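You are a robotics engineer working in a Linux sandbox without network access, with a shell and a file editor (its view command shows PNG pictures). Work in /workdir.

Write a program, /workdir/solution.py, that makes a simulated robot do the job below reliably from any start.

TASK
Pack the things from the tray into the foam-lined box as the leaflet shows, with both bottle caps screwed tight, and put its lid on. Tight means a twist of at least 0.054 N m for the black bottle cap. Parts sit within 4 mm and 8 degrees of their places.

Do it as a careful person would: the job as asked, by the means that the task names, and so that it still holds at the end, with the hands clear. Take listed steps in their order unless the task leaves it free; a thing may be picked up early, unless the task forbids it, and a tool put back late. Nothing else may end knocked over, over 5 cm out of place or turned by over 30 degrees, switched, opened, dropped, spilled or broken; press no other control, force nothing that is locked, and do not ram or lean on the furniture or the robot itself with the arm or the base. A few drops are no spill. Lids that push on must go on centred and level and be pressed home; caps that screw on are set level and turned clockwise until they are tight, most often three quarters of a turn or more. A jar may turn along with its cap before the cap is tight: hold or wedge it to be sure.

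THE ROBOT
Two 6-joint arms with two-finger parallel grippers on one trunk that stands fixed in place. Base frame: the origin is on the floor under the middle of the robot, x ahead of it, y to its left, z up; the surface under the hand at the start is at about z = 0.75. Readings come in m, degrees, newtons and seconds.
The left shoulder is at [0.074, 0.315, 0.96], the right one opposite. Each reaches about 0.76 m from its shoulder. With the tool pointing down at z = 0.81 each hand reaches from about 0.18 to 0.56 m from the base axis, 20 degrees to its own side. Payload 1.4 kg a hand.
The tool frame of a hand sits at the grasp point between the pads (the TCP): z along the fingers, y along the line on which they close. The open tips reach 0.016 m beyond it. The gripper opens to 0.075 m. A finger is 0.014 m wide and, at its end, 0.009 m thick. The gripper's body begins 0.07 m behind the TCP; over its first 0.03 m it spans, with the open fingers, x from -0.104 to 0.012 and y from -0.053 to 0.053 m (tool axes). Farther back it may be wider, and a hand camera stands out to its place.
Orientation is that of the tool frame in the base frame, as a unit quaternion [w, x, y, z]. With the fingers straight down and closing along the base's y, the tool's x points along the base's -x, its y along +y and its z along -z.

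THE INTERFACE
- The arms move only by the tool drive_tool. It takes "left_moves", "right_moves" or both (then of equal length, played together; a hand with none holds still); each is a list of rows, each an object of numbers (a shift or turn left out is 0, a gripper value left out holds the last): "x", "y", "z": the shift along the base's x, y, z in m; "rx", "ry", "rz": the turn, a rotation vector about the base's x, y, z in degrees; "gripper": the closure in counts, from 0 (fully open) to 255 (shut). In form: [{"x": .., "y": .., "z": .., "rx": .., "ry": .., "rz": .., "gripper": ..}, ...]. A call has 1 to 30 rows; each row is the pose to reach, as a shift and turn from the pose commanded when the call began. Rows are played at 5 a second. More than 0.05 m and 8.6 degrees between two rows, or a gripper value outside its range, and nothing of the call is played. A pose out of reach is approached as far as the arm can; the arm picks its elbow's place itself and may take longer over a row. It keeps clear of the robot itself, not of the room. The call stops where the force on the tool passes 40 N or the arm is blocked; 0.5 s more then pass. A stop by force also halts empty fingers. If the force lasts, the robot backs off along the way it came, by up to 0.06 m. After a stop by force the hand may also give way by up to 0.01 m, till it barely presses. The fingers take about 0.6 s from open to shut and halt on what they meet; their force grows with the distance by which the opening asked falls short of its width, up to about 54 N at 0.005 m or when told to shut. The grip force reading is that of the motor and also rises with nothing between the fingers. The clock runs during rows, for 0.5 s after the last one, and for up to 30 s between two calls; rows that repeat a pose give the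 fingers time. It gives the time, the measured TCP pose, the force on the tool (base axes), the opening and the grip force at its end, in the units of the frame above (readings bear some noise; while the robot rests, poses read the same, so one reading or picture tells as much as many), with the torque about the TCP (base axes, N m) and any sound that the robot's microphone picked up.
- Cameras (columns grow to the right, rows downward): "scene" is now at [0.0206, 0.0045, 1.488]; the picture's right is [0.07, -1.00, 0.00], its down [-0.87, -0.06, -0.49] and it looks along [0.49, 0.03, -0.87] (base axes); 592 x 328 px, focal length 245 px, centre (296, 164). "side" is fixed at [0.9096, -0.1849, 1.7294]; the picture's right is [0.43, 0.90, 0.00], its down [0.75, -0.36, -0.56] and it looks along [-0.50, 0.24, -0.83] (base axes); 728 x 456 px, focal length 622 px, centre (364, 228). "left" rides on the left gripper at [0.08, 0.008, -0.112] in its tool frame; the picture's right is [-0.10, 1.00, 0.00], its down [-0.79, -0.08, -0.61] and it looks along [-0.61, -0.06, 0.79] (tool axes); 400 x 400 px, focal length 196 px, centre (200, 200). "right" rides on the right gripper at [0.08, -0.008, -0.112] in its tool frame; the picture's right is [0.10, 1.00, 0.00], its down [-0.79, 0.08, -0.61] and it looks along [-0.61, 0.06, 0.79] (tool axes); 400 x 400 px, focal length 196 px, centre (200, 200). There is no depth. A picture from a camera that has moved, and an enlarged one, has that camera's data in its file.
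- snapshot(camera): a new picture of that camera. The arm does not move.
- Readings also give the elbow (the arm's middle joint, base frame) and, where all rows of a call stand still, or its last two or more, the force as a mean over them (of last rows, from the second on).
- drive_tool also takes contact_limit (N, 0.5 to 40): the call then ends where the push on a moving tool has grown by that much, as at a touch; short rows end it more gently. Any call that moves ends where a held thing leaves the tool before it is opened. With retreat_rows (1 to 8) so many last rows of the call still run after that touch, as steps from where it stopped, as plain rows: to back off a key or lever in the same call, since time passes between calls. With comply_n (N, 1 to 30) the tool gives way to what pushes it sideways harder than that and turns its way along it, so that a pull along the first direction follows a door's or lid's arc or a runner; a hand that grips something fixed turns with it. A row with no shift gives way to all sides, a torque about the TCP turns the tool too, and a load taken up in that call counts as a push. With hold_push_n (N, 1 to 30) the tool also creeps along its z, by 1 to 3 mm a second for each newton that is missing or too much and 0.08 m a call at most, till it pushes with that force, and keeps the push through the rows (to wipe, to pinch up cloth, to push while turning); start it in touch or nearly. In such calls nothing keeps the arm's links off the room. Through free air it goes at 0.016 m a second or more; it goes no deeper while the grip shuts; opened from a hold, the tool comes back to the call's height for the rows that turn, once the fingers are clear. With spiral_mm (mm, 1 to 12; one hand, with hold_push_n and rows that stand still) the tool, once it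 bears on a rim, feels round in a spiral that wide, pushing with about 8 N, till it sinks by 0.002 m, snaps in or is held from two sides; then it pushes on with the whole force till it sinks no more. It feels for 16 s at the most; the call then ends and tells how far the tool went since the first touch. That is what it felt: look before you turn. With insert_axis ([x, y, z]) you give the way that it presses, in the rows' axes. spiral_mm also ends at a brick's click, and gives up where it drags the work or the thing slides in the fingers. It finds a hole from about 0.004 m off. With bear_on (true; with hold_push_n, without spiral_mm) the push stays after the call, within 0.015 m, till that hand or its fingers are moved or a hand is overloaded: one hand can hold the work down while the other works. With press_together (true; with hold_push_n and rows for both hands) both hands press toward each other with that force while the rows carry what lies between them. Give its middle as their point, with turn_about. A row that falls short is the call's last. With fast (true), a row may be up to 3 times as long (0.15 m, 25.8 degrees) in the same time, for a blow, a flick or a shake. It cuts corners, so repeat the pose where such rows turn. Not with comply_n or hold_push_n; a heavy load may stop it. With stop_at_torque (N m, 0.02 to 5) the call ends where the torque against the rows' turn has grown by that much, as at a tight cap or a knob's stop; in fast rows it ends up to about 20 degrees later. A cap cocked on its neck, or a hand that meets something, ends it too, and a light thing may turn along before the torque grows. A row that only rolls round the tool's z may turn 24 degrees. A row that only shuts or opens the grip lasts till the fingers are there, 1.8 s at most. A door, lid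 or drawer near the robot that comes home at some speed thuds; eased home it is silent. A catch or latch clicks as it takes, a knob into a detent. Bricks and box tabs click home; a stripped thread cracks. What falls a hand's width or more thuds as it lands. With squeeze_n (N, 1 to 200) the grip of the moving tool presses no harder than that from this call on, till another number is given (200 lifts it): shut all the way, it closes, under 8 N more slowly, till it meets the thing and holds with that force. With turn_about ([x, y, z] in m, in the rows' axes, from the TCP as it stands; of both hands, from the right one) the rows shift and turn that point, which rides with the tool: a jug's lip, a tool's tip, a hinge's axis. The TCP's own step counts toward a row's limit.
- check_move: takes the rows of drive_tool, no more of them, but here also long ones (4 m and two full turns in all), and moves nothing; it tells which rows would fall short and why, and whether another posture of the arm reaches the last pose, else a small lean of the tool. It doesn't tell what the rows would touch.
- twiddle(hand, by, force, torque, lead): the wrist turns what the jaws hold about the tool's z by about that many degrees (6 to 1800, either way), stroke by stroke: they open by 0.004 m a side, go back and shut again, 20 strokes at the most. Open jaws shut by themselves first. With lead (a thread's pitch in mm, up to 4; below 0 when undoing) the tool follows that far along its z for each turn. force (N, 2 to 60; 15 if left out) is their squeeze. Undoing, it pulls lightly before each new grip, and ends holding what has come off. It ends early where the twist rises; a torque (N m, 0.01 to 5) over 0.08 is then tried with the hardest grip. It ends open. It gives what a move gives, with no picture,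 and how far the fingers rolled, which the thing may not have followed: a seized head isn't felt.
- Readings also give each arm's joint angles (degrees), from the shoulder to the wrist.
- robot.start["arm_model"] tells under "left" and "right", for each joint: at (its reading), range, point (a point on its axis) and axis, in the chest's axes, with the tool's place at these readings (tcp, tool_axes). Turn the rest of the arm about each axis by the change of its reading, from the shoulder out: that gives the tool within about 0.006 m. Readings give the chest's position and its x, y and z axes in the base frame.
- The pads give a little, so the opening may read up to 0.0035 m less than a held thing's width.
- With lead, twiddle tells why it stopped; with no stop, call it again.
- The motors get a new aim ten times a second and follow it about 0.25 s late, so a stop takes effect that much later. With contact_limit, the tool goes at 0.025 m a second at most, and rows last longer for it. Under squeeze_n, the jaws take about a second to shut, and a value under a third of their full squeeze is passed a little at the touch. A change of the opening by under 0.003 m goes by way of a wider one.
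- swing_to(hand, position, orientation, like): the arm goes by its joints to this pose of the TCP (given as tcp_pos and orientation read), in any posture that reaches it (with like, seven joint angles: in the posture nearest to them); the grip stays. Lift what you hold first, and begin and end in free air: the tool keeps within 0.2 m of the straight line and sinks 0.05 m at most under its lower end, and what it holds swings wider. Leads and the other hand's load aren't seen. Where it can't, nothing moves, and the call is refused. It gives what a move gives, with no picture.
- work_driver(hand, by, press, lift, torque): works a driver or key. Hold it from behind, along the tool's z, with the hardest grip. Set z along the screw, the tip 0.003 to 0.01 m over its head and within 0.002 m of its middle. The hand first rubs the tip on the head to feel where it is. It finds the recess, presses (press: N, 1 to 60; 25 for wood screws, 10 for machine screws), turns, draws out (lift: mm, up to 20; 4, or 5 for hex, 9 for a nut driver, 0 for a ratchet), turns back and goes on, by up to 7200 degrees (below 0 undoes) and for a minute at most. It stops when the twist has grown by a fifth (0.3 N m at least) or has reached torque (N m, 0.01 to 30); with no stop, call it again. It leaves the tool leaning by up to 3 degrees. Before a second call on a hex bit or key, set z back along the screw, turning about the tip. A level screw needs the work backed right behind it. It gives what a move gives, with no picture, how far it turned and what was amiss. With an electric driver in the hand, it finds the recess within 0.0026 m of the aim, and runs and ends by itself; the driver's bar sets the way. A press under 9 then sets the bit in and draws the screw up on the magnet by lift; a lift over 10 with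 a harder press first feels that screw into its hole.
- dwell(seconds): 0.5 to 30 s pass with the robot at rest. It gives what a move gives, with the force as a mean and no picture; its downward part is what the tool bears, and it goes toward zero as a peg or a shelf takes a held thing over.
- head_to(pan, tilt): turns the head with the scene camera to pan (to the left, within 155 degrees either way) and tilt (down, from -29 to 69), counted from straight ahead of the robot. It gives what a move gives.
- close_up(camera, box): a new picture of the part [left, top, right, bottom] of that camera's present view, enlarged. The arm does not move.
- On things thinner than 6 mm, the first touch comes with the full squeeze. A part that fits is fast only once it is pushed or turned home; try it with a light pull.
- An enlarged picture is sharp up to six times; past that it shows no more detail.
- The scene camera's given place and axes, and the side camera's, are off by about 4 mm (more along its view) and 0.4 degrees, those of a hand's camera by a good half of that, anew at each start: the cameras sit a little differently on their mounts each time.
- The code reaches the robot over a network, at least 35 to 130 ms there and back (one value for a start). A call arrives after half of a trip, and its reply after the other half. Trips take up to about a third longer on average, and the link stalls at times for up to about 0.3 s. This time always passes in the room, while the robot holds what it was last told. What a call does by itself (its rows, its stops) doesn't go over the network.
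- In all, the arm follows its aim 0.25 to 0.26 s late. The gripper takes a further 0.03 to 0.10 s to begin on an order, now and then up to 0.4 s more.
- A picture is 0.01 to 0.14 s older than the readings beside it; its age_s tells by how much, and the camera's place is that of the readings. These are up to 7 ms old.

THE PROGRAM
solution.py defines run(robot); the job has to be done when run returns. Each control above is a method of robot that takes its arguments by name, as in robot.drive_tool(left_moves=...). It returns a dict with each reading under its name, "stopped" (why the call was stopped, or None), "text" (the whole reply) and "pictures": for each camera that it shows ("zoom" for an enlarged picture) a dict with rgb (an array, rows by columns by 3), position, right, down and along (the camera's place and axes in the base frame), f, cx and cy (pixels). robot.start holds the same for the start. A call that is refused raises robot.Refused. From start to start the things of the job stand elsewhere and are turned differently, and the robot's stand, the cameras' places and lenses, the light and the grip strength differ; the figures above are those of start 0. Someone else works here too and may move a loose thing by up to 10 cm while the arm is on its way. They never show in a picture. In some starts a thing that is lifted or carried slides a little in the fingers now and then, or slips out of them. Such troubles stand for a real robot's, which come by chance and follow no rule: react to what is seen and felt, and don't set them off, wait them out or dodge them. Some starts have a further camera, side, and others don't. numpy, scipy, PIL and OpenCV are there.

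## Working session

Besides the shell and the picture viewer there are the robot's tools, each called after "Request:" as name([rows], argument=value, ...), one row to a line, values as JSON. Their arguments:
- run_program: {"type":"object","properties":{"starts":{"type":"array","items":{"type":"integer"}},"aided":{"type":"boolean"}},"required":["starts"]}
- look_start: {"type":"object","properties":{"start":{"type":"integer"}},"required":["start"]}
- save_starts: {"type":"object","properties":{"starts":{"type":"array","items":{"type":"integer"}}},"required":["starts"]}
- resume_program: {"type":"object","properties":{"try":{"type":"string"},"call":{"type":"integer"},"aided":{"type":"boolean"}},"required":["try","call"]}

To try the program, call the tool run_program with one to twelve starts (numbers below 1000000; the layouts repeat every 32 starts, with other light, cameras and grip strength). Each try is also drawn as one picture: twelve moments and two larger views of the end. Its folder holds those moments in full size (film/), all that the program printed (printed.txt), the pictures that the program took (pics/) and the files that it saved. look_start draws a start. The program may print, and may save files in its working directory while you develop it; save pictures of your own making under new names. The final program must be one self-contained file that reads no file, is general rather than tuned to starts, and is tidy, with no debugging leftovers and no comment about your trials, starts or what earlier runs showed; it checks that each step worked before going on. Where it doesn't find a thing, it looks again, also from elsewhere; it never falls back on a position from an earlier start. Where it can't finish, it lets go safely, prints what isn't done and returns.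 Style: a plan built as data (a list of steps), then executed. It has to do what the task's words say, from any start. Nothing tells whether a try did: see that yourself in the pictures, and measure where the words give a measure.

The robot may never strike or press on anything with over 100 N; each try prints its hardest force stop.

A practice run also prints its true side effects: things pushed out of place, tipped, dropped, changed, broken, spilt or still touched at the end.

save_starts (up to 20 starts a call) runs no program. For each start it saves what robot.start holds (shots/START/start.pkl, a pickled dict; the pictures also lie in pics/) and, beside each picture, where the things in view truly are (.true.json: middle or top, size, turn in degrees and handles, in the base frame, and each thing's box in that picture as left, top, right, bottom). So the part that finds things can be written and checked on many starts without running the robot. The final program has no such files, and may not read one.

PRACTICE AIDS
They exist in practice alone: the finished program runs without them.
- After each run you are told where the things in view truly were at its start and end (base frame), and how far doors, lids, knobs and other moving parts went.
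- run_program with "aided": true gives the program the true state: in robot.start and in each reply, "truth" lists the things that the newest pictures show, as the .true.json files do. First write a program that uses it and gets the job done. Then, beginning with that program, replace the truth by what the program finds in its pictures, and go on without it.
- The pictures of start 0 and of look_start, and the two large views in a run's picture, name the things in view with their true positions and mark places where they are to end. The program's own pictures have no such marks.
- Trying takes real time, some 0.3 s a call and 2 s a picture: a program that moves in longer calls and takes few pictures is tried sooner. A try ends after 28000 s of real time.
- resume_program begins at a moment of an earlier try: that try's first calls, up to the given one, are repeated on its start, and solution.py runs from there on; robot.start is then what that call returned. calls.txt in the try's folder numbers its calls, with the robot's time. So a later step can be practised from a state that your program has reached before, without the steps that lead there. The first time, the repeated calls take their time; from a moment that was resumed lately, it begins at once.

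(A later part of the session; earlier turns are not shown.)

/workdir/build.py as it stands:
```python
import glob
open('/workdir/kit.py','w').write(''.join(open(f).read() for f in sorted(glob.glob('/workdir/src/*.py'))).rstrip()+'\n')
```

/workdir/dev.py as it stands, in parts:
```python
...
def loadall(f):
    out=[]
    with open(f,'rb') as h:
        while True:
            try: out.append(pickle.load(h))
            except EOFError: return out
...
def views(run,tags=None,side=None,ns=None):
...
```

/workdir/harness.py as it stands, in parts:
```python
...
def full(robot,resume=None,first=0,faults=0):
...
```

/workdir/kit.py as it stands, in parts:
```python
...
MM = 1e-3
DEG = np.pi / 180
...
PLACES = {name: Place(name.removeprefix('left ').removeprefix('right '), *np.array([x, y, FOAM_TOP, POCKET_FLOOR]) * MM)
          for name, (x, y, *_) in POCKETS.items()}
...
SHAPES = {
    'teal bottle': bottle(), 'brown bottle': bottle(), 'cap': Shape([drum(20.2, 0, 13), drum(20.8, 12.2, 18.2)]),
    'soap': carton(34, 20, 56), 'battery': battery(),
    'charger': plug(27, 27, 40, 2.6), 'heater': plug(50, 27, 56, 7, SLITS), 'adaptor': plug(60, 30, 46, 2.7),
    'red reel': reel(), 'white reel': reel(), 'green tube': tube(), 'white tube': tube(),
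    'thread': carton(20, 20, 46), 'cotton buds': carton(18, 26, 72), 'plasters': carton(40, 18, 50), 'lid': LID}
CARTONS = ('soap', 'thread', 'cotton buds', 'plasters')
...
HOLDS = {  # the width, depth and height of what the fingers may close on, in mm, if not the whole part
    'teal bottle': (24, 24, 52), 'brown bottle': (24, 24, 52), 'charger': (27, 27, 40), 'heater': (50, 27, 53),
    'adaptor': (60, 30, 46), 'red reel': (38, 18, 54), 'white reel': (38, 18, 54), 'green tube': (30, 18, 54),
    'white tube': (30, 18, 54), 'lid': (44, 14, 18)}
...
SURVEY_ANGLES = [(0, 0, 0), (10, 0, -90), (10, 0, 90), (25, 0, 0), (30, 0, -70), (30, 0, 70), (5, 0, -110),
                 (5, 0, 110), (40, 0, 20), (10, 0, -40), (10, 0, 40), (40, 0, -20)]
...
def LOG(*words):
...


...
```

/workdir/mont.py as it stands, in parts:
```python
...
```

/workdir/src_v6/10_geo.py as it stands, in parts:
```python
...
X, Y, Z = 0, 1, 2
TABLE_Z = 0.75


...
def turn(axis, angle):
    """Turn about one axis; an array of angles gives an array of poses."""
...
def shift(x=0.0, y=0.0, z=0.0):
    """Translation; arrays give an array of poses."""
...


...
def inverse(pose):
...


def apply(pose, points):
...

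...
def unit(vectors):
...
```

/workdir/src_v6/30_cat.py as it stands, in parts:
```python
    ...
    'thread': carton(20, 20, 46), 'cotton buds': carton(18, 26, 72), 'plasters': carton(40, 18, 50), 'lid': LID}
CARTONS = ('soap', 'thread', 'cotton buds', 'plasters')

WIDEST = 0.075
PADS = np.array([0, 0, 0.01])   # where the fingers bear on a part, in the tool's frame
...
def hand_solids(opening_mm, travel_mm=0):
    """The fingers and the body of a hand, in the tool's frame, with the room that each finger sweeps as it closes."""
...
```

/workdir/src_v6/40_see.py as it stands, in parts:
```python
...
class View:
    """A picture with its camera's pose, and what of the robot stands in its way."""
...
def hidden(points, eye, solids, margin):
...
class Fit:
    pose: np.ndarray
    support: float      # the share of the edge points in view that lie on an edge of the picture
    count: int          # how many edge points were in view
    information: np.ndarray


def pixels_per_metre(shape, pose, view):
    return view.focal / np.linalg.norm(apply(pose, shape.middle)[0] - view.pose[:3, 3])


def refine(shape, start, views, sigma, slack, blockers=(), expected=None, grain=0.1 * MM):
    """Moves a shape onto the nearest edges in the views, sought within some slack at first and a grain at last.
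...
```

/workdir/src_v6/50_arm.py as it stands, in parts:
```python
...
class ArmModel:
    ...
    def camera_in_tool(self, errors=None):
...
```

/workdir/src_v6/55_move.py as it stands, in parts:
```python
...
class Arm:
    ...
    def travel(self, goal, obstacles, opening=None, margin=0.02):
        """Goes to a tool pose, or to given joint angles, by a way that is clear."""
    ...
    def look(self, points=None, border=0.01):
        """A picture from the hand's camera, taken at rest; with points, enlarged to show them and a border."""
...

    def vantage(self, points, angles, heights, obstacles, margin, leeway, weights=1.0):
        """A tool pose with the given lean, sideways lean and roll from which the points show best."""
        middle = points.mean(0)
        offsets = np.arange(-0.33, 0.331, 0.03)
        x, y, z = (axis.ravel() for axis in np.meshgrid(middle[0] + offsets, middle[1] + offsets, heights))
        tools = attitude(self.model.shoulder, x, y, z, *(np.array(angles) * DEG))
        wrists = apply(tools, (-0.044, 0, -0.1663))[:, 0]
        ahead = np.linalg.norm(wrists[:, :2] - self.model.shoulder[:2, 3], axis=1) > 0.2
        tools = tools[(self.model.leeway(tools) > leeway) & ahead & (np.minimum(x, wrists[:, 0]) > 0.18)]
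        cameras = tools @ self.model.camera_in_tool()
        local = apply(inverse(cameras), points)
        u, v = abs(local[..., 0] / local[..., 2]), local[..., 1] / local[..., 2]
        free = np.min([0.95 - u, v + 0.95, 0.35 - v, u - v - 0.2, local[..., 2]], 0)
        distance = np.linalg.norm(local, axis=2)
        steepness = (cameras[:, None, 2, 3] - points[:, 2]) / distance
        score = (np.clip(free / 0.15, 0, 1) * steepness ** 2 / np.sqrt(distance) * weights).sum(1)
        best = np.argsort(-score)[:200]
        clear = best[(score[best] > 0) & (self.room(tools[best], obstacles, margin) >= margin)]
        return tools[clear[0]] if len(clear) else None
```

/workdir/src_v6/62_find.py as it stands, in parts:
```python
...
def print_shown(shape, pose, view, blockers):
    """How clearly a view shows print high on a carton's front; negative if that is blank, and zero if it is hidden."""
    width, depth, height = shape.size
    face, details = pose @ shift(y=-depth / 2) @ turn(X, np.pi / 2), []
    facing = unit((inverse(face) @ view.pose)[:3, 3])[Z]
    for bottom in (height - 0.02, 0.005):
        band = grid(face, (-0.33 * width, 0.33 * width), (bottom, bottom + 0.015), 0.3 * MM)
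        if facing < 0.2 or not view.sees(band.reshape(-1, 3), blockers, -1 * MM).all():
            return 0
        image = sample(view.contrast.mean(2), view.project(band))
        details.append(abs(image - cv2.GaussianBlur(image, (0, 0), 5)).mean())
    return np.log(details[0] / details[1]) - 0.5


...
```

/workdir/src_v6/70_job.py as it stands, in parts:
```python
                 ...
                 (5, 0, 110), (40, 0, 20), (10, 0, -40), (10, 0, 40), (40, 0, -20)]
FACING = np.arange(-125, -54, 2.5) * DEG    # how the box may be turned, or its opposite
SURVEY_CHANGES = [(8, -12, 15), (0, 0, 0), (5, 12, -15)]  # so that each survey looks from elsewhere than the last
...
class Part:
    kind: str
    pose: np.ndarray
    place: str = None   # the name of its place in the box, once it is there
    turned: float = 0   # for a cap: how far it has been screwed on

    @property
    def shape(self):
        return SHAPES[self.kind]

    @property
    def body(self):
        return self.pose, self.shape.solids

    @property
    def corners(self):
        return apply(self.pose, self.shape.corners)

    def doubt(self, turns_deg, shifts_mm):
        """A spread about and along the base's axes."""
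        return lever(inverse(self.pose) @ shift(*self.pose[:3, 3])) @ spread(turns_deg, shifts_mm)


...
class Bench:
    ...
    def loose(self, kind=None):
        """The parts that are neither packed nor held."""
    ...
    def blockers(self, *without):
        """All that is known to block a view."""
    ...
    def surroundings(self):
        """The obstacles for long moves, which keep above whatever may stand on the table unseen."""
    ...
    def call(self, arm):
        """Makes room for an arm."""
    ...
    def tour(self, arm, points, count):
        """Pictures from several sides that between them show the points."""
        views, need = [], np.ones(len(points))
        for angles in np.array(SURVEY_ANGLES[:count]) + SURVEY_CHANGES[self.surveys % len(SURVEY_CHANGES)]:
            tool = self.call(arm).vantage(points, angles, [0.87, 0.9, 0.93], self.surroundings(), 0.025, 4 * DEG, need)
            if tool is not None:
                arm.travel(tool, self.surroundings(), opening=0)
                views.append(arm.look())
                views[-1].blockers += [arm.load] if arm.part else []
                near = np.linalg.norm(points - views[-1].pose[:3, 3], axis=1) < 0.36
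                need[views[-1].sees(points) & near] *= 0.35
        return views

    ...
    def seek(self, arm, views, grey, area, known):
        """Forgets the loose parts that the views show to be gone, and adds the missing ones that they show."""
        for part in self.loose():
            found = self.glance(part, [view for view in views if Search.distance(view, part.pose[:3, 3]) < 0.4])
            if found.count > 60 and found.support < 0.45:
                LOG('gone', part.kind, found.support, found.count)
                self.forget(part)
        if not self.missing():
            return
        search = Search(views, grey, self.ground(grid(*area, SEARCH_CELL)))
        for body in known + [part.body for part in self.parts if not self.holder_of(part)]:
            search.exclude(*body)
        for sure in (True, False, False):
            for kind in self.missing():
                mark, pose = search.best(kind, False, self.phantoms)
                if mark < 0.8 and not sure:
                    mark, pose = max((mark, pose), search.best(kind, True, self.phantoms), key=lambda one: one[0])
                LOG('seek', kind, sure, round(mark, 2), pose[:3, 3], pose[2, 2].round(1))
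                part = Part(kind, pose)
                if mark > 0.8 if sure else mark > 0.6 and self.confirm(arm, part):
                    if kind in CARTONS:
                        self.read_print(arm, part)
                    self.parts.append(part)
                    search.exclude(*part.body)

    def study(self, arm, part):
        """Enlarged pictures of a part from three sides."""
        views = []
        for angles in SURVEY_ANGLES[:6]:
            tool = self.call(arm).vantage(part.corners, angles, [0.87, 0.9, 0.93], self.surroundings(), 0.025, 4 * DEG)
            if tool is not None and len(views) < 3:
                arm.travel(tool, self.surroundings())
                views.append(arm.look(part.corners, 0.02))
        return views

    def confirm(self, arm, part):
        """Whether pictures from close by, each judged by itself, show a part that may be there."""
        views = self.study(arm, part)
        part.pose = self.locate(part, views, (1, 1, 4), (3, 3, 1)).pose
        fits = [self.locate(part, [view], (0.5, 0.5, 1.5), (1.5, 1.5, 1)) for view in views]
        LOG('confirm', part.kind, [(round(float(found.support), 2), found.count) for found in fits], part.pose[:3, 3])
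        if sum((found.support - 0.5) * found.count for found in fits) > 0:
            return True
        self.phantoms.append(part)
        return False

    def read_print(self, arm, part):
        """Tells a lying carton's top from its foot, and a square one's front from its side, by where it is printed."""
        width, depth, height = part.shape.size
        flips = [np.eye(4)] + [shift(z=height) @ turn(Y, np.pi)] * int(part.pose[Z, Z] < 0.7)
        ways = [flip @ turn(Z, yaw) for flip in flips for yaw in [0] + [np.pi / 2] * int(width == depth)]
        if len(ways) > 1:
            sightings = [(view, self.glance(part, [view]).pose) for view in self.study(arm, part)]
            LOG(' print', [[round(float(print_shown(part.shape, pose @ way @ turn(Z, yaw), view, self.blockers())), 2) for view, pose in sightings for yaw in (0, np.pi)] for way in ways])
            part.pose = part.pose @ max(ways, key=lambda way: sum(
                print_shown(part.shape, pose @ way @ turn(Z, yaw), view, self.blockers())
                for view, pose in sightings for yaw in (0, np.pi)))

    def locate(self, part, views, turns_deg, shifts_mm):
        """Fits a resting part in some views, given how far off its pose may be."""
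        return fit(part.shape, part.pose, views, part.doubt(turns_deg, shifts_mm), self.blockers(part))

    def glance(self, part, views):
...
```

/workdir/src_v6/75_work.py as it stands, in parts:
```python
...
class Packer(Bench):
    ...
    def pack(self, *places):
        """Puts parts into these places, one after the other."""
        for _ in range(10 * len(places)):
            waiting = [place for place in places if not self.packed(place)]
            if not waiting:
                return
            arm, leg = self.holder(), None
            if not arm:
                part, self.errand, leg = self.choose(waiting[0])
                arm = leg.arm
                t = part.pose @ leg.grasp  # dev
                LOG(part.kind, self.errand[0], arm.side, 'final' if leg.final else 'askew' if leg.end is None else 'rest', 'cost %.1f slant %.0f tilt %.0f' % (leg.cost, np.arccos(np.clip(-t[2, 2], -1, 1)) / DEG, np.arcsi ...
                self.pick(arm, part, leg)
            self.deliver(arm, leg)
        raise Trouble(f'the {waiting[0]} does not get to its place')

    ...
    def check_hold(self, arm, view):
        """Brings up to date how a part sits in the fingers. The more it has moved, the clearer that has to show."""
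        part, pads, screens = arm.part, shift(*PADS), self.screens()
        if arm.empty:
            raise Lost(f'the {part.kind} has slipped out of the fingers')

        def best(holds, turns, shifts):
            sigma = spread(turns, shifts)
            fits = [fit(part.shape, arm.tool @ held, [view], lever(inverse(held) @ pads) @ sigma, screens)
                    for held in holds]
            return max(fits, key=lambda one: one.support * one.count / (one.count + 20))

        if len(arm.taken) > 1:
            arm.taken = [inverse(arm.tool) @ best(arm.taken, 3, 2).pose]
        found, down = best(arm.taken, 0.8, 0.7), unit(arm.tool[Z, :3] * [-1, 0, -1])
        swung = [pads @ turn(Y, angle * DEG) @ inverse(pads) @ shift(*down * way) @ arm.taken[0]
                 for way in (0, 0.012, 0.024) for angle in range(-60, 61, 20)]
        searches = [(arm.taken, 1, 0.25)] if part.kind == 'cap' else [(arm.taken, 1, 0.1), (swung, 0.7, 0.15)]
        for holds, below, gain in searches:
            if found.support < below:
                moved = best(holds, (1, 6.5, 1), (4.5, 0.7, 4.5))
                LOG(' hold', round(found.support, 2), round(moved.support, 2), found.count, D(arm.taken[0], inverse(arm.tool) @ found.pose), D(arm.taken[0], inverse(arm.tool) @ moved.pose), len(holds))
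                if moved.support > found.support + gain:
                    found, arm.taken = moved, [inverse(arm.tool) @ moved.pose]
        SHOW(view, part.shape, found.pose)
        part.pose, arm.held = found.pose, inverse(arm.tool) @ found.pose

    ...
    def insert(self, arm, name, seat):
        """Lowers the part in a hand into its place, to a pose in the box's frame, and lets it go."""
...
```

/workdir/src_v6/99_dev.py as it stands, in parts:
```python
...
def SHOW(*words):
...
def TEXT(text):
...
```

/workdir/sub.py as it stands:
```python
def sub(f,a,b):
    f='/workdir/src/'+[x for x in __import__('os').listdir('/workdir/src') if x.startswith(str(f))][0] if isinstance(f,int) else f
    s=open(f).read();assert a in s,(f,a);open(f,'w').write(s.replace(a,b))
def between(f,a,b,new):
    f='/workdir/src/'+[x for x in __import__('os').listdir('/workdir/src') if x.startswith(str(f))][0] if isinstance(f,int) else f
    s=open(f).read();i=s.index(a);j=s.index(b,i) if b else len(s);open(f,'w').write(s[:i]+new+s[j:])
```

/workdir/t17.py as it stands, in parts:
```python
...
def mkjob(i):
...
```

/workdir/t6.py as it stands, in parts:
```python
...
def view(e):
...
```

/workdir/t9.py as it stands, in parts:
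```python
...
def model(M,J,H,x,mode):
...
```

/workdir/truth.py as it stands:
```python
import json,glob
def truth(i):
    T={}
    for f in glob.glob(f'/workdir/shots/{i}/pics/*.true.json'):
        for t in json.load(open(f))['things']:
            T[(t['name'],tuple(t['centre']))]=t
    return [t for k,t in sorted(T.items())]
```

View /workdir/v/b.png

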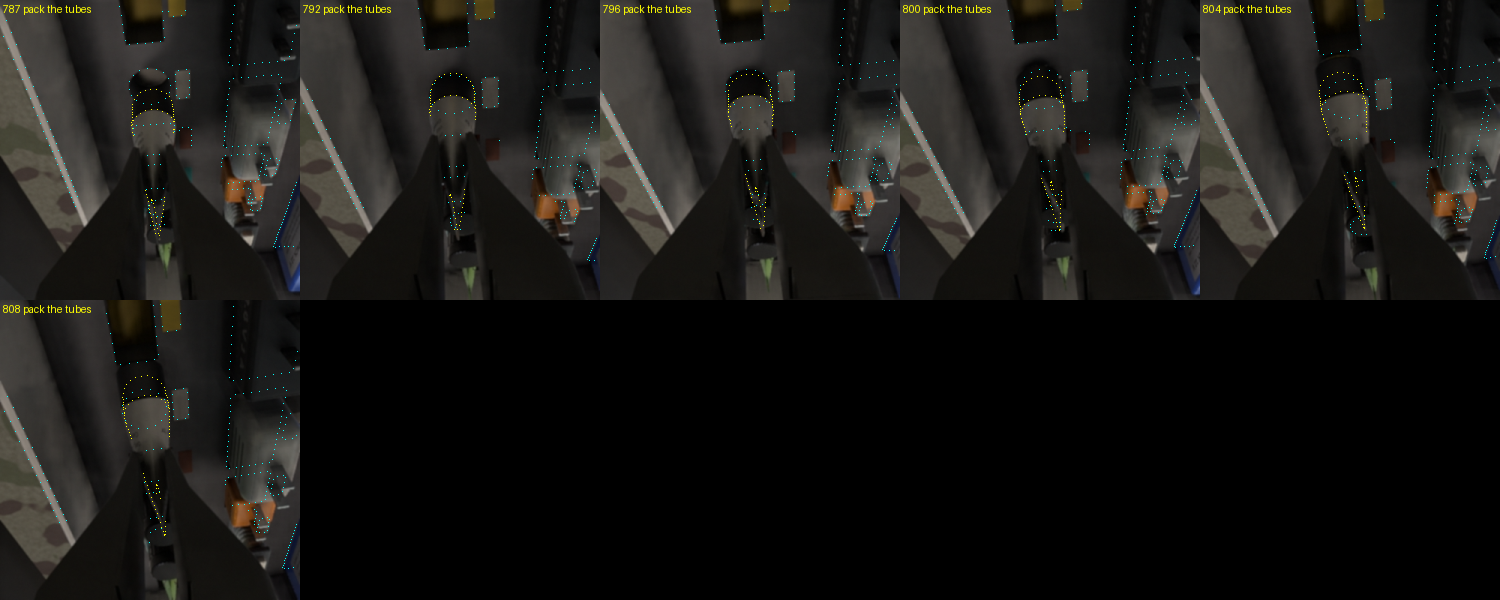

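View /workdir/v/a.png

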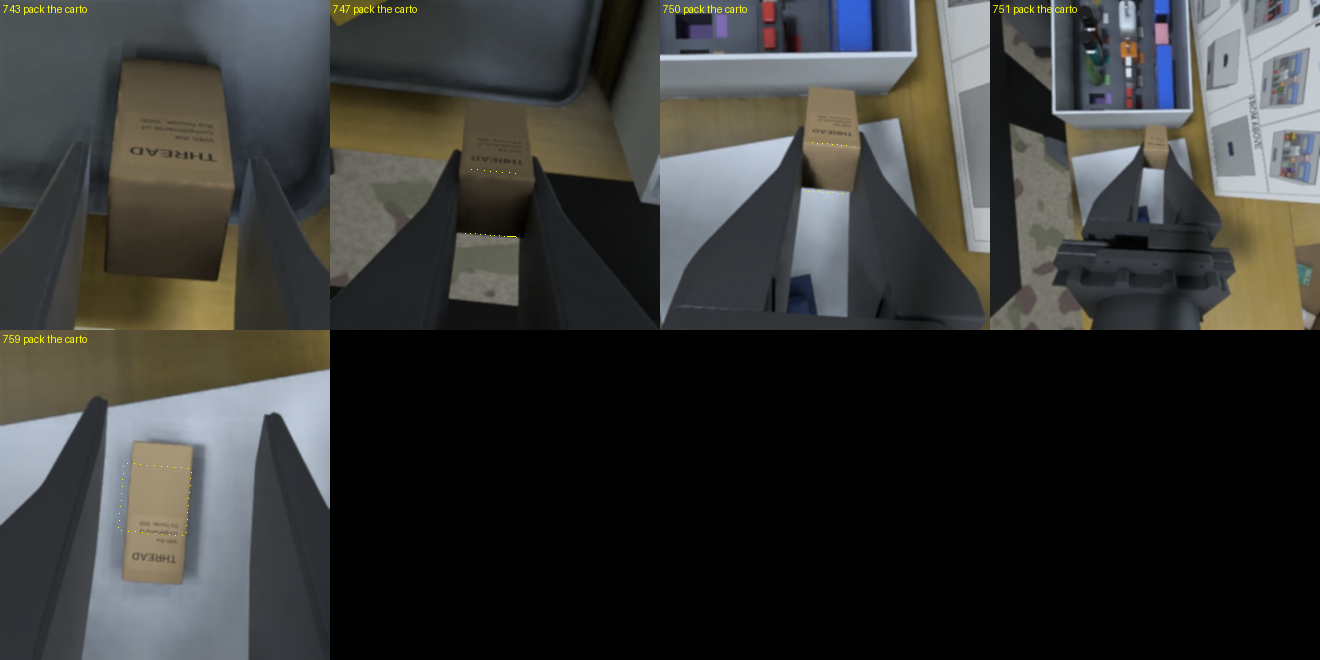

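```bash
cd /workdir && cat dev.py | head -60; python - <<'EOF'
from dev import *
R=loadall('runs/036_start202/rec.pkl')
for n,name,k,r in R:
    if 382<=n<=386:
        print(n,name,{a:(len(b),b[-1]) if isinstance(b,list) and 'moves' in a else b for a,b in k.items()});print('   ',TEXT(r['text'])[:6],r['left_tcp_pos'],r['left_ft_force'],r['left_joint angles'])
EOF
```

```text
import os;os.environ["OPENBLAS_NUM_THREADS"]="1"
import sys,pickle,time,json
sys.path.insert(0,'/workdir')
from kit import *
from mont import mont
from truth import truth
np.set_printoptions(precision=3,suppress=True,linewidth=200)
def draw(view,things,scale=2,blockers=(),img=None,col=(255,255,0)):
    im=cv2.resize(view.rgb,None,fx=scale,fy=scale,interpolation=cv2.INTER_CUBIC) if img is None else img
    for sh,po in things:
        p,a,rim=visible_edges(sh,po,view,blockers)
        for u,r in zip(view.project(apply(po,p)) if len(p) else [],rim):
            x,y=(u+.5)*scale
            im[int(y),int(x)]=col if r>.5 else (255,0,255)
    return im
def desc(p): return np.r_[p[:3,3]*1000,yaw_of(p)/DEG,np.arccos(min(1,p[2,2]))/DEG].round(1)
def rectv(v,o,ex,ey,w,h,res,grid=None):
    i,j=np.meshgrid(np.arange(w)-w/2+.5,np.arange(h)-h/2+.5)
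    P=np.array(o)+i[...,None]*res*np.array(ex)+j[...,None]*res*np.array(ey)
    uv=v.project(P).astype(np.float32);im=cv2.remap(v.rgb,uv[...,0],uv[...,1],cv2.INTER_CUBIC)
    if grid:
        g=grid/res
        for a in np.arange(-int(w/2/g),int(w/2/g)+1):
            for b in np.arange(-int(h/2/g),int(h/2/g)+1):
                x,y=int(w/2+a*g),int(h/2+b*g)
                im[max(y-1,0):y+1,max(x-1,0):x+1]=(255,0,0) if a==0 or b==0 else (0,255,255)
    return im
def tri(obs):
    A=0;b=0;R=[]
    for v,u in obs:
        d=v.pose[:3,:3]@unit(np.r_[(np.array(u)-v.centre)/v.focal,1]);P=np.eye(3)-np.outer(d,d);A=A+P;b=b+P@v.pose[:3,3];R.append((P,v.pose[:3,3]))
    x=np.linalg.solve(A,b);return x,[round(np.linalg.norm(P@(x-c))*1e3,1) for P,c in R]
def shapefit(make,x0,views,sig,blockers=(),widths=(4,3,2,1.5,1,1,.7,.7),rimonly=False):
    x=np.array(x0,float);sig=np.array(sig,float)
    for w in widths:
        sh,po=make(x);per=[make(x+1e-3*e) for e in np.eye(len(x))];J=[];r=[];W=[]
        for v in views:
            eye=(inverse(po)@v.pose)[:3,3];P,idx,rim=sh.contour(eye);idx=idx[v.sees(apply(po,P[idx]),blockers)]
            if rimonly: idx=idx[rim[idx]]
            if len(idx): idx=idx[~hidden(P[idx],eye,sh.solids,-.3*MM)]
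            if len(idx)<3: continue
            px,n,_=edge_geometry(P[idx],sh.along[idx],po,v)
            sc=v.focal/np.linalg.norm(eye)/1000;wp=max(.6,w*sc*.4)
            _,o,s=match_edges(P[idx],sh.along[idx],rim[idx],po,v,wp)[:3]
            cols=[]
            for s2,p2 in per:
                Q=s2.contour((inverse(p2)@v.pose)[:3,3])[0]
                j=np.argmin(((P[idx][:,None]-Q[None])**2).sum(2)+1e-6*(1-abs(sh.along[idx]@s2.along.T)),1)
                cols.append(np.clip(((v.project(apply(p2,Q[j]))-px)*n).sum(1)/1e-3/wp,-200,200))
            J.append(np.array(cols).T);r.append(o);W.append(s)
        J,r,W=map(np.concatenate,(J,r,W));d=0*x
        for _ in range(3):
            ww=W/(1+(r-J@d)**2)**2;H=J.T*ww@J+np.diag(sig**-2);d=np.linalg.solve(H,J.T*ww@r-(x-x0)/sig**2)
        x=x+d
    return x,np.sqrt(np.diag(inverse(H))),ww.mean()
def loadall(f):
    out=[]
    with open(f,'rb') as h:
        while True:
            try: out.append(pickle.load(h))
382 drive_tool {'left_moves': (1, {'x': -0.0032874659435930265, 'y': 0.00037703984647197153, 'z': -0.002329454852370877, 'rx': 0.10549323949205106, 'ry': -0.02961891297025222, 'rz': 0.10223223338869193})}
    [] [0.4287, -0.1165, 0.906] [1.6, -2.1, -0.1] [47.2, 56.6, 0.0, 39.0, 60.7, 76.1, -39.7]
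383 drive_tool {'left_moves': (1, {'x': 0.00023400690496150345, 'y': -0.0024179647520768954, 'z': 0.006555248284649415, 'rx': -0.5090207914290924, 'ry': -0.46810837511721193, 'rz': -0.040898623241088214})}
    [] [0.4294, -0.1209, 0.9128] [-0.9, 1.2, -1.4] [47.5, 57.1, 0.0, 36.7, 61.6, 76.2, -39.5]
384 close_up {'camera': 'left', 'box': [52, 0, 341, 289]}Traceback (most recent call last):
  File "<stdin>", line 5, in <module>
KeyError: 'left_tcp_pos'
```

```bash
cd /workdir && sed -n '60,200p' dev.py; python - <<'EOF'
from dev import *
R=loadall('runs/036_start202/rec.pkl')
for n,name,k,r in R:
    if 385<=n<=386:
        print(n,name,{a:(len(b),b[-1]) if isinstance(b,list) and 'moves' in a else b for a,b in k.items()});print('   ',TEXT(r['text'])[:6],r['left_tcp_pos'],r['left_ft_force'],r['left_joint angles'])
EOF
```

```text
            try: out.append(pickle.load(h))
            except EOFError: return out
import glob
from PIL import Image
def views(run,tags=None,side=None,ns=None):
    want=ns
    rec=loadall(f'/workdir/runs/{run}/rec.pkl');files=sorted((f for f in glob.glob(f'/workdir/runs/{run}/pics/*.png') if '/000_' not in f),key=lambda f:int(os.path.basename(f).split('_')[0]))
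    ns=[n for n,name,k,r in rec[1:] for c in (r.get('pictures') or {})];F=dict(zip(ns[::-1],files[::-1]));out=[]
    for d in loadall(f'/workdir/runs/{run}/views.pkl'):
        if (tags is None or d['tag'] in tags) and side in (None,d['side']) and (want is None or d['n'] in want):
            v=View(dict(rgb=np.array(Image.open(F.get(d['n']) or F[d['n']-1]).convert('RGB')),f=d['f'],cx=d['c'][0]+.5,cy=d['c'][1]+.5),d['pose'],[(d['tool'],hand_solids(round(d['opening']/MM))[:10])])
            v.d=d;v.tag=d['tag'];v.n=d['n'];out.append(v)
    return out
KIND={'brown bath':'brown bottle','teal mouth':'teal bottle','blue trave':'battery','pink soap ':'soap','black trav':'adaptor','white mat ':'heater','orange cub':'charger','white cabl':'white reel','red cable ':'red reel','white show':'white tube','green hand':'green tube','yellow pla':'plasters','purple cot':'cotton buds','beige thre':'thread'}
def truthposes(T):
    out=[]
    for t in T:
        k=KIND.get(t['name'][:10])
        if k is None: continue
        if t['tilt']>45: out.append((k,standing(*t['centre'][:2],t['foot_top_z'][0],t['yaw']*DEG)@postures(SHAPES[k])[1]))
        else: out.append((k,standing(*t['centre'][:2],t['foot_top_z'][0],t['yaw']*DEG)))
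    return out
class Fake:
    def __init__(s,start): s.start=start
    def snapshot(s,camera): return s.start
385 drive_tool {'left_moves': (5, {'x': 0.00011041346759294024, 'y': -0.0014146574489340424, 'z': -0.05360773839285522, 'rx': 1.143750955498045, 'ry': 1.5850556419869661, 'rz': -0.06130866948270641})}
    [] [0.429, -0.1242, 0.8765] [-0.9, 0.3, 0.0] [47.7, 56.6, 0.0, 45.9, 52.9, 76.2, -39.0]
386 drive_tool {'left_moves': (4, {'x': 4.682669057559652e-05, 'y': -2.934036651791594e-05, 'z': 0.027578304464764156, 'rx': -0.1131953134153805, 'ry': -0.10313042073346664, 'rz': 0.10837016286485929})}
    [] [0.4263, -0.1227, 0.8897] [-0.9, 0.5, -1.1] [47.8, 57.5, 0.0, 40.9, 58.1, 76.2, -38.9]
```

```bash
cd /workdir && cat > e21.py <<'EOF'
from sub import *
sub(40,'''    information: np.ndarray

''','''    information: np.ndarray

    @property
    def merit(self):
        """The support, counted for less where little was in view."""
        return self.support * self.count / (self.count + 20)

''')
sub(75,'key=lambda one: one.support * one.count / (one.count + 20))','key=lambda one: one.merit)')
sub(75,'''        searches = [(arm.taken, 1, 0.25)] if part.kind == 'cap' else [(arm.taken, 1, 0.1), (swung, 0.7, 0.15)]
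''','''        searches = [(arm.taken, 1, 0.18)] if part.kind == 'cap' else [(arm.taken, 1, 0.08), (swung, 0.7, 0.12)]
''')
sub(75,'''                if moved.support > found.support + gain:
                    found, arm.taken = moved, [inverse(arm.tool) @ moved.pose]
''','''                if moved.merit > found.merit + gain:
                    found, arm.taken = moved, [inverse(arm.tool) @ moved.pose] + arm.taken * (holds is swung)
''')
EOF
grep -h " hold " runs/036_*/log.txt runs/035_*/log.txt | awk '{print $5,$6,$7,$NF}' > /tmp/h.txt; python - <<'EOF'
import numpy as np
a=np.loadtxt('/tmp/h.txt');print(len(a),np.percentile(a[:,2],[1,5,25,50,75]))
print(a[(a[:,1]-a[:,0]>0.1)&(a[:,2]<50)])
EOF
```

```text
820 [ 32.19  42.    76.   101.   127.  ]
[[ 0.77  0.89 44.    1.  ]
 [ 0.82  0.95 45.    1.  ]
 [ 0.56  0.67 45.    1.  ]
 [ 0.7   0.8  45.    1.  ]
 [ 0.33  0.57 49.    1.  ]
 [ 0.44  0.84 18.    1.  ]
 [ 0.7   0.86 49.    1.  ]
 [ 0.62  0.79 35.    1.  ]
 [ 0.81  0.92 40.    1.  ]
 [ 0.69  0.81 41.    1.  ]
 [ 0.83  0.95 47.    1.  ]]
```

```bash
cd /workdir && cat >> e21.py <<'EOF'
sub(60,'''@dataclass
class Grasps:''','''def body_size(kind):
    return np.array(HOLDS[kind]) * MM if kind in HOLDS else SHAPES[kind].size


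@dataclass
class Grasps:''')
sub(60,'''    shape = SHAPES[kind]
    size = np.array(HOLDS[kind]) * MM if kind in HOLDS else shape.size
''','''    shape, size = SHAPES[kind], body_size(kind)
''')
sub(60,'''np.minimum(np.array(HOLDS.get(kind, (999,) * 3)) * MM, shape.size)''','''np.minimum(body_size(kind), shape.size)''')
sub(62,'''def print_shown(shape, pose, view, blockers):
    """How clearly a view shows print high on a carton's front; negative if that is blank, and zero if it is hidden."""
    width, depth, height = shape.size
''','''def print_shown(size, pose, view, blockers):
    """How clearly a view shows print high on a body's front; negative if that is blank, and zero if it is hidden."""
    width, depth, height = size
''')
EOF
python e21.py; python build.py; cat > t102.py <<'EOF'
from dev import *
import re
out=[]
for run in sorted(glob.glob('runs/03[56]_*')):
    run=os.path.basename(run)
    F=[(n,k,p) for n,k,p in loadall(f'runs/{run}/fits.pkl') if 'bottle' in k and n<220]
    V={v.n:v for v in views(run,ns={n for n,k,p in F})}
    for kind in ('teal bottle','brown bottle'):
        txt=''
        for n,k,p in F:
            if k!=kind or p[2,2]<.9: continue
            e=[print_shown(body_size(k),p@turn(Z,y*np.pi/2),V[n],[]) for y in range(4)]
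            if any(e): txt+=' %d:'%n+''.join('%s%.1f'%('FS'[y%2],x) for y,x in enumerate(e) if x)
        print(run[-3:],kind[:5],txt)
EOF
python t102.py
```

```text
147 teal   88:F1.8 91:F1.8 97:F2.8 99:F1.4 102:F2.5 111:F-0.4 160:F1.2
147 brown  116:S-0.6 119:S-2.2 127:S1.4 129:S-0.2 132:S-1.7 140:S-0.5
148 teal   85:F2.6 89:F2.6 96:F2.7 98:F2.0 101:F2.8 109:F0.4
148 brown  111:S-0.8 114:S-1.4 120:S-0.4 122:S-0.9 125:S-1.0 130:S-0.3 137:S-2.6
156 teal   109:F2.5 112:F2.6 118:F3.1 120:F2.8 123:F1.8 132:F0.8 174:S-1.0
156 brown  134:S0.4 138:S1.5 144:S-2.8 147:S0.2 150:S-0.4 158:S-2.1
157 teal   89:S-0.2 92:S-0.5 98:S0.6 101:S-0.6 104:S-0.0 111:S-2.1
157 brown  114:S0.1 118:S-2.3 125:S0.7 127:S-0.7 130:S-1.7 135:S0.1 139:S0.4 143:S0.6 151:S-1.0 155:S-2.3 159:S-1.4 163:S-0.7 167:S-1.2 171:S-0.8 175:S-1.3 179:S-0.6 183:S-0.7 189:S0.7 198:S-0.8
165 teal   85:S-0.8 89:S-0.6 95:S-0.5 97:S-1.5 106:S-1.5 110:S-0.5 115:S-0.8 123:S0.1 125:S-1.6 128:S-0.6 136:S-2.6
165 brown  139:S-1.2 142:S-1.6 148:S0.8 150:S1.0 159:S-1.5 163:S-0.1 167:S-1.1 175:S-0.0 177:S-0.6 180:S0.3 188:S-3.4
166 teal   90:S-1.1 93:S-1.1 103:S-0.4 106:S-0.6 109:S-0.2 118:S-1.7 165:S-1.3
166 brown  121:S-0.9 126:S-1.2 132:S-0.6 135:S-0.3 138:S-1.0 146:S-1.9
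200 teal   91:F2.6 95:F2.6 146:F2.5 149:F2.6 157:F1.9 160:F1.7 163:F2.6 172:F0.1
200 brown  175:S-0.2 178:S-1.2 190:S-1.1 193:S-0.5 196:S-1.0 204:S-2.2
201 teal   94:F-0.8 97:F-1.6 103:F-2.1 105:F1.8 108:F-0.1 116:F-2.0
201 brown  118:S-1.1 122:S-0.8 130:S1.0 132:S-1.2 135:S-1.4 143:S-2.1
202 teal   97:S-1.3 101:S-1.2 109:S-0.4 112:S-1.0 115:S-0.3 123:S-1.6
202 brown  125:S-0.4 129:S-1.4 136:S-1.1 138:S0.3 141:S-1.9 149:S-2.0
203 teal   95:F2.5 99:F2.4 106:F3.0 108:F1.7 111:F2.0 120:F1.7
203 brown  122:S-1.6 125:S-1.1 133:S0.9 135:S1.1 138:S-1.0 143:S-0.9 150:S-1.0
206 teal   116:F1.6 119:F1.7 180:F1.5 183:F1.7 189:F2.5 191:F1.9 194:F2.2 203:F1.0
206 brown  206:S-0.6 210:S-0.5 217:S-0.9 219:S0.0
207 teal   92:F1.0 95:F0.1 102:F2.0 105:F1.5 108:F-0.9 116:F3.6 180:S-1.4
207 brown  118:F2.3 122:F2.4 128:F2.5 130:F1.9 139:F2.3 141:S0.9 144:S-0.1 150:S0.2 153:S0.2 156:S-0.9 164:S-2.1
```

```bash
cd /workdir && cat > e22.py <<'EOF'
from sub import *
sub(62,"np.log(details[0] / details[1]) - 0.5","np.log(details[0] / details[1]) - 0.85")
sub(10,"TABLE_Z = 0.75\n","UP = np.array([0, 0, 1])\nTABLE_Z = 0.75\n")
sub(55,'''    def vantage(self, points, angles, heights, obstacles, margin, leeway, weights=1.0):
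        """A tool pose with the given lean, sideways lean and roll from which the points show best."""
''','''    def vantage(self, points, angles, heights, obstacles, margin, leeway, weights=1.0, directions=(UP,)):
        """A tool pose of a given lean, sideways lean and roll that shows the points from one of the directions."""
''')
sub(55,'''        steepness = (cameras[:, None, 2, 3] - points[:, 2]) / distance
        score = (np.clip(free / 0.15, 0, 1) * steepness ** 2 / np.sqrt(distance) * weights).sum(1)
''','''        facing = ((cameras[:, None, :3, 3] - points) @ np.transpose(directions)).max(2) / distance
        score = (np.clip(free / 0.15, 0, 1) * facing ** 2 / np.sqrt(distance) * weights).sum(1)
''')
sub(70,'''                    if kind in CARTONS:
                        self.read_print(arm, part)
''','')
between(70,'    def study(self, arm, part):','    def confirm(','''    def circle(self, arm, part, directions=(UP,)):
        """Gives enlarged pictures of a part, from one side after another."""
        for angles in SURVEY_ANGLES:
            tool = self.call(arm).vantage(part.corners, angles, SURVEY_HEIGHTS, self.surroundings(), 0.025, 4 * DEG,
                                          directions=directions)
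            if tool is not None:
                arm.travel(tool, self.surroundings())
                yield arm.look(part.corners, 0.02)

    def study(self, arm, part):
        return list(itertools.islice(self.circle(arm, part), 3))

''')
sub(70,"angles, [0.87, 0.9, 0.93], self.surroundings(), 0.025, 4 * DEG, need)","angles, SURVEY_HEIGHTS, self.surroundings(), 0.025, 4 * DEG, need)")
sub(70,"FACING = ","SURVEY_HEIGHTS = (0.87, 0.9, 0.93)\nFACING = ")
between(70,'    def read_print(','    def locate(','''    def read_print(self, part):
        """Tells a square part's front from its side, and a lying carton's top from its foot, by where it is printed."""
        size, part.unread = body_size(part.kind), False
        flips = [np.eye(4)] + [shift(z=size[Z]) @ turn(Y, np.pi)] * int(part.kind in CARTONS and part.pose[Z, Z] < 0.7)
        ways = [flip @ turn(Z, yaw) for flip in flips for yaw in [0] + [np.pi / 2] * int(size[X] == size[Y])]
        if len(ways) == 1:
            return
        arm, marks = self.arms['left' if part.pose[Y, 3] > self.box[Y, 3] else 'right'], np.zeros(len(ways))
        for view in self.circle(arm, part, unit(np.r_[part.pose[:3, :2].T, -part.pose[:3, :2].T] + 1.1 * UP)):
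            found = self.glance(part, [view])
            if found.support > 0.4:
                marks += [sum(print_shown(size, found.pose @ way @ turn(Z, yaw), view, self.blockers(part))
                              for yaw in (0, np.pi)) for way in ways]
            LOG(' print', part.kind, round(found.support, 2), marks)
            SHOW(view, part.shape, found.pose)
            if np.ptp(np.sort(marks)[-2:]) > 2.5:
                break
        part.pose = part.pose @ ways[marks.argmax()]

''')
sub(70,'''    turned: float = 0   # for a cap: how far it has been screwed on
''','''    turned: float = 0   # for a cap: how far it has been screwed on
    unread: bool = True  # whether its print has yet to tell which way round it is
''')
sub(30,"CARTONS = ('soap', 'thread', 'cotton buds', 'plasters')\n","CARTONS = ('soap', 'thread', 'cotton buds', 'plasters')\nPRINTED = (*CARTONS, 'teal bottle', 'brown bottle')\n")
sub(75,'''            if not arm:
                part, self.errand''','''            if not arm:
                for part in self.loose(PLACES[waiting[0]].kind):
                    if part.kind in PRINTED and part.unread:
                        self.read_print(part)
                part, self.errand''')
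EOF
python e22.py; python build.py; python final.py -l; cat t17.py | head -40
```

```text
never used: []
undefined: []
2284 lines; over 120: 0
from dev import *
from harness import truthparts
def mkjob(i):
    s=pickle.load(open(f'shots/{i}/start.pkl','rb'));job=Job(Fake(s));job.park=lambda *a:None;T=truth(i);b=[t for t in T if 'box' in t['name']][0]
    f=f'shots/{i}/furn.pkl';job.box=standing(*b['centre'][:2],.75,b['yaw']*DEG)
    if not os.path.exists(f):
        V=[View(s['pictures'][c]) for c in ('scene','side')];best=lambda *a:on_table(max((job.spot(a[0],[v],*a[1:]) for v in V),key=lambda f:f.support*f.count/(f.count+50)).pose)
        pickle.dump((best(TRAY,job.box[:3,3]+[0.05,0.33,0],(0.15,0.13),np.arange(-15,16,1.5)*DEG),best(LID,job.box[:3,3]-[0,.33,0],(.08,.08),np.arange(-110,-70,2.5)*DEG)),open(f,'wb'))
    job.tray,lid=pickle.load(open(f,'rb'))
    job.lid=Part('lid',lid);job.lid_place=lid;job.leaflet_x=apply(job.box,BOX.corners)[:,X].max()
    job.parts=[job.lid]+truthparts(T);return job
```

```bash
cd /workdir && cat > t103.py <<'EOF'
from t17 import *
for i in (0,3,5,8,9,11,14,22,29):
    job=mkjob(i);arm=job.arms['left']
    for kind in ('teal bottle','brown bottle','thread'):
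        part=job.loose(kind)[0];N=np.r_[part.pose[:3,:2].T,-part.pose[:3,:2].T];txt='';t0=time.process_time()
        w,d,h=body_size(kind)
        for angles in SURVEY_ANGLES:
            tool=arm.vantage(part.corners,angles,SURVEY_HEIGHTS,job.surroundings(),.025,4*DEG,directions=unit(N+1.1*UP))
            if tool is None: txt+='  --   ';continue
            cam=tool@arm.model.camera_in_tool();s=cam[:3,3]-apply(part.pose,part.shape.middle)[0];f=N@unit(s)
            v=View(arm.lens,cam,[(tool,hand_solids(30)[:10])]);v.rgb=np.random.randint(0,255,v.rgb.shape,np.uint8);v.contrast=v.rgb.astype(np.float32)
            ok=[print_shown(body_size(kind),part.pose@turn(Z,k*np.pi/2),v,job.blockers(part))!=0 for k in range(4)]
            txt+=' %d:%.1f%s '%(f.argmax(),f.max(),'+' if any(ok) else ' ')
        print(i,kind[:5].ljust(6),txt,'%.1fs'%(time.process_time()-t0))
EOF
python t103.py
```

```text
0 teal    1:0.5+  3:0.4+  2:0.5+  1:0.6+  0:0.6+  1:0.5+  3:0.5+  2:0.6+  1:0.7+  0:0.5+  1:0.6+  0:0.6+  0.9s
0 brown   1:0.5+  3:0.4+  2:0.6+  1:0.5+  0:0.5+  2:0.3+  3:0.5+  3:0.4+  1:0.6   0:0.5+  1:0.5+  0:0.4   1.0s
0 threa   2:0.6+  1:0.5+  3:0.5+  2:0.5+  2:0.5+  3:0.6+  0:0.5+  0:0.5+  2:0.7+  2:0.5+  2:0.5+  2:0.7+  0.9s
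3 teal    2:0.7   2:0.5+  2:0.5+  2:0.7   2:0.6+  2:0.5+  1:0.4   2:0.4+  2:0.7   2:0.6+  2:0.6+  2:0.7+  0.7s
3 brown   0:0.6+  2:0.4+  0:0.5+  0:0.6+  3:0.5+  0:0.6+  2:0.5   0:0.5+  0:0.7+  3:0.5+  0:0.5+  0:0.6+  0.8s
3 threa   0:0.6+  2:0.5+  0:0.5+  0:0.6+  3:0.6+  0:0.6+  2:0.5+  0:0.5+  0:0.7+  3:0.6+  0:0.5+  3:0.6+  0.8s
5 teal    2:0.6+  2:0.5+  2:0.6+  2:0.5+  1:0.5+  2:0.6+  1:0.5+  2:0.4+  2:0.7+  2:0.5+  2:0.6+  2:0.7+  0.9s
5 brown   3:0.6+  2:0.4+  3:0.5+  3:0.6+  2:0.5+  3:0.6+  2:0.6+  3:0.5+  3:0.7+  2:0.5+  3:0.5+  3:0.6+  0.8s
5 threa   3:0.7+  3:0.5+  0:0.5+  3:0.6+  3:0.5+  0:0.5+  3:0.6+  0:0.6+  0:0.7+  3:0.5+  3:0.5+  3:0.7+  0.9s
8 teal    3:0.5+  1:0.3+  0:0.5+  3:0.6+  2:0.5+  3:0.4+  1:0.5+  1:0.4+  3:0.7+  3:0.5+  3:0.5+  3:0.6+  1.0s
8 brown   0:0.6   0:0.5+  0:0.5+  0:0.5+  0:0.5+  1:0.5+  0:0.4+  1:0.5+  0:0.7   0:0.6+  0:0.6+  0:0.7   0.8s
8 threa   2:0.6+  0:0.4+  3:0.6+  2:0.5+  1:0.5+  2:0.5+  0:0.5+  0:0.5+  2:0.7+  1:0.6+  2:0.5+  2:0.7+  0.9s
9 teal    1:0.5+  3:0.4+  2:0.6+  1:0.6+  0:0.5+  1:0.4+  3:0.5+  3:0.5+  1:0.7+  0:0.5+  1:0.6+  1:0.6+  0.9s
9 brown   2:0.4+  2:0.5+  3:0.5+  2:0.6+  2:0.5+  3:0.5+  0:0.5+  0:0.4+  2:0.7+  2:0.5+  2:0.5+  2:0.7+  0.7s
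9 threa   0:0.5   3:0.6+  2:0.5+  0:0.5   0:0.6   1:0.5+  3:0.5+  2:0.6+  0:0.4   0:0.6   1:0.5+  0:0.5   0.7s
11 teal    0:0.5+  2:0.4+  0:0.5+  0:0.6+  3:0.5   0:0.6+  2:0.5+  0:0.5+  0:0.7+  3:0.5   0:0.5+  0:0.6+  1.1s
11 brown   2:0.5   0:0.5+  3:0.5+  2:0.6   1:0.5+  2:0.6   0:0.5+  3:0.5+  2:0.7   1:0.5+  2:0.5   2:0.6+  1.1s
11 threa   3:0.6+  1:0.4+  0:0.5+  3:0.6+  2:0.6+  3:0.5+  1:0.6+  3:0.5+  3:0.7+  2:0.6+  3:0.5+  3:0.7+  1.0s
14 teal    3:0.3+  1:0.4+  0:0.6+  3:0.4   2:0.5+  0:0.5+  1:0.6+  1:0.4+  3:0.4   2:0.5+  0:0.4+  2:0.3   1.0s
14 brown   3:0.7+  3:0.5+  3:0.6+  3:0.5+  2:0.5+  3:0.6+  2:0.5+  3:0.4+  3:0.7+  3:0.6+  3:0.6+  3:0.7+  1.0s
14 threa   1:0.7+  0:0.5+  1:0.6+  1:0.8+  0:0.6+  1:0.5+  0:0.6+  1:0.5+  1:0.7+  1:0.6+  1:0.5+  1:0.7+  0.9s
22 teal    1:0.5+  3:0.5+  2:0.6+  1:0.5+  0:0.5+  1:0.5+  3:0.5+  3:0.4+  1:0.7+  0:0.5+  1:0.5+  1:0.5+  1.2s
22 brown   2:0.4+  1:0.5+  0:0.4+  2:0.4+  1:0.3+  3:0.5+  0:0.4+  0:0.5+  3:0.4   2:0.5+  3:0.5+  2:0.4   1.0s
22 threa   1:0.5+  0:0.5+  2:0.5   1:0.6   1:0.5+  2:0.5+  3:0.5+  3:0.5+  1:0.7+  1:0.6+  1:0.6   1:0.7+  1.1s
29 teal    0:0.5+  0:0.6+  1:0.4+  0:0.6+  0:0.5+  1:0.5   0:0.4+  1:0.4+  0:0.7   0:0.5+  0:0.5+  0:0.7+  1.0s
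29 brown   2:0.5+  1:0.5+  0:0.5+  3:0.6+  2:0.5+  3:0.5+  2:0.5+  0:0.6   3:0.7+  2:0.5+  3:0.6+  2:0.7+  1.0s
29 threa   1:0.5+  0:0.5+  1:0.6+  1:0.6+  0:0.6+  1:0.5+  0:0.5+  1:0.5+  1:0.7+  0:0.6+  1:0.5+  1:0.7+  1.0s
```

```bash
cd /workdir && rm -rf runs/035_*/pics runs/035_*/film; df -h /workdir | tail -1; cat > solution.py <<'EOF'
import sys; sys.path.insert(0,'/workdir')
from harness import *
def run(robot): full(robot)
EOF
```

```text
/dev/vda        252G  2.8G   79G   4% /
```

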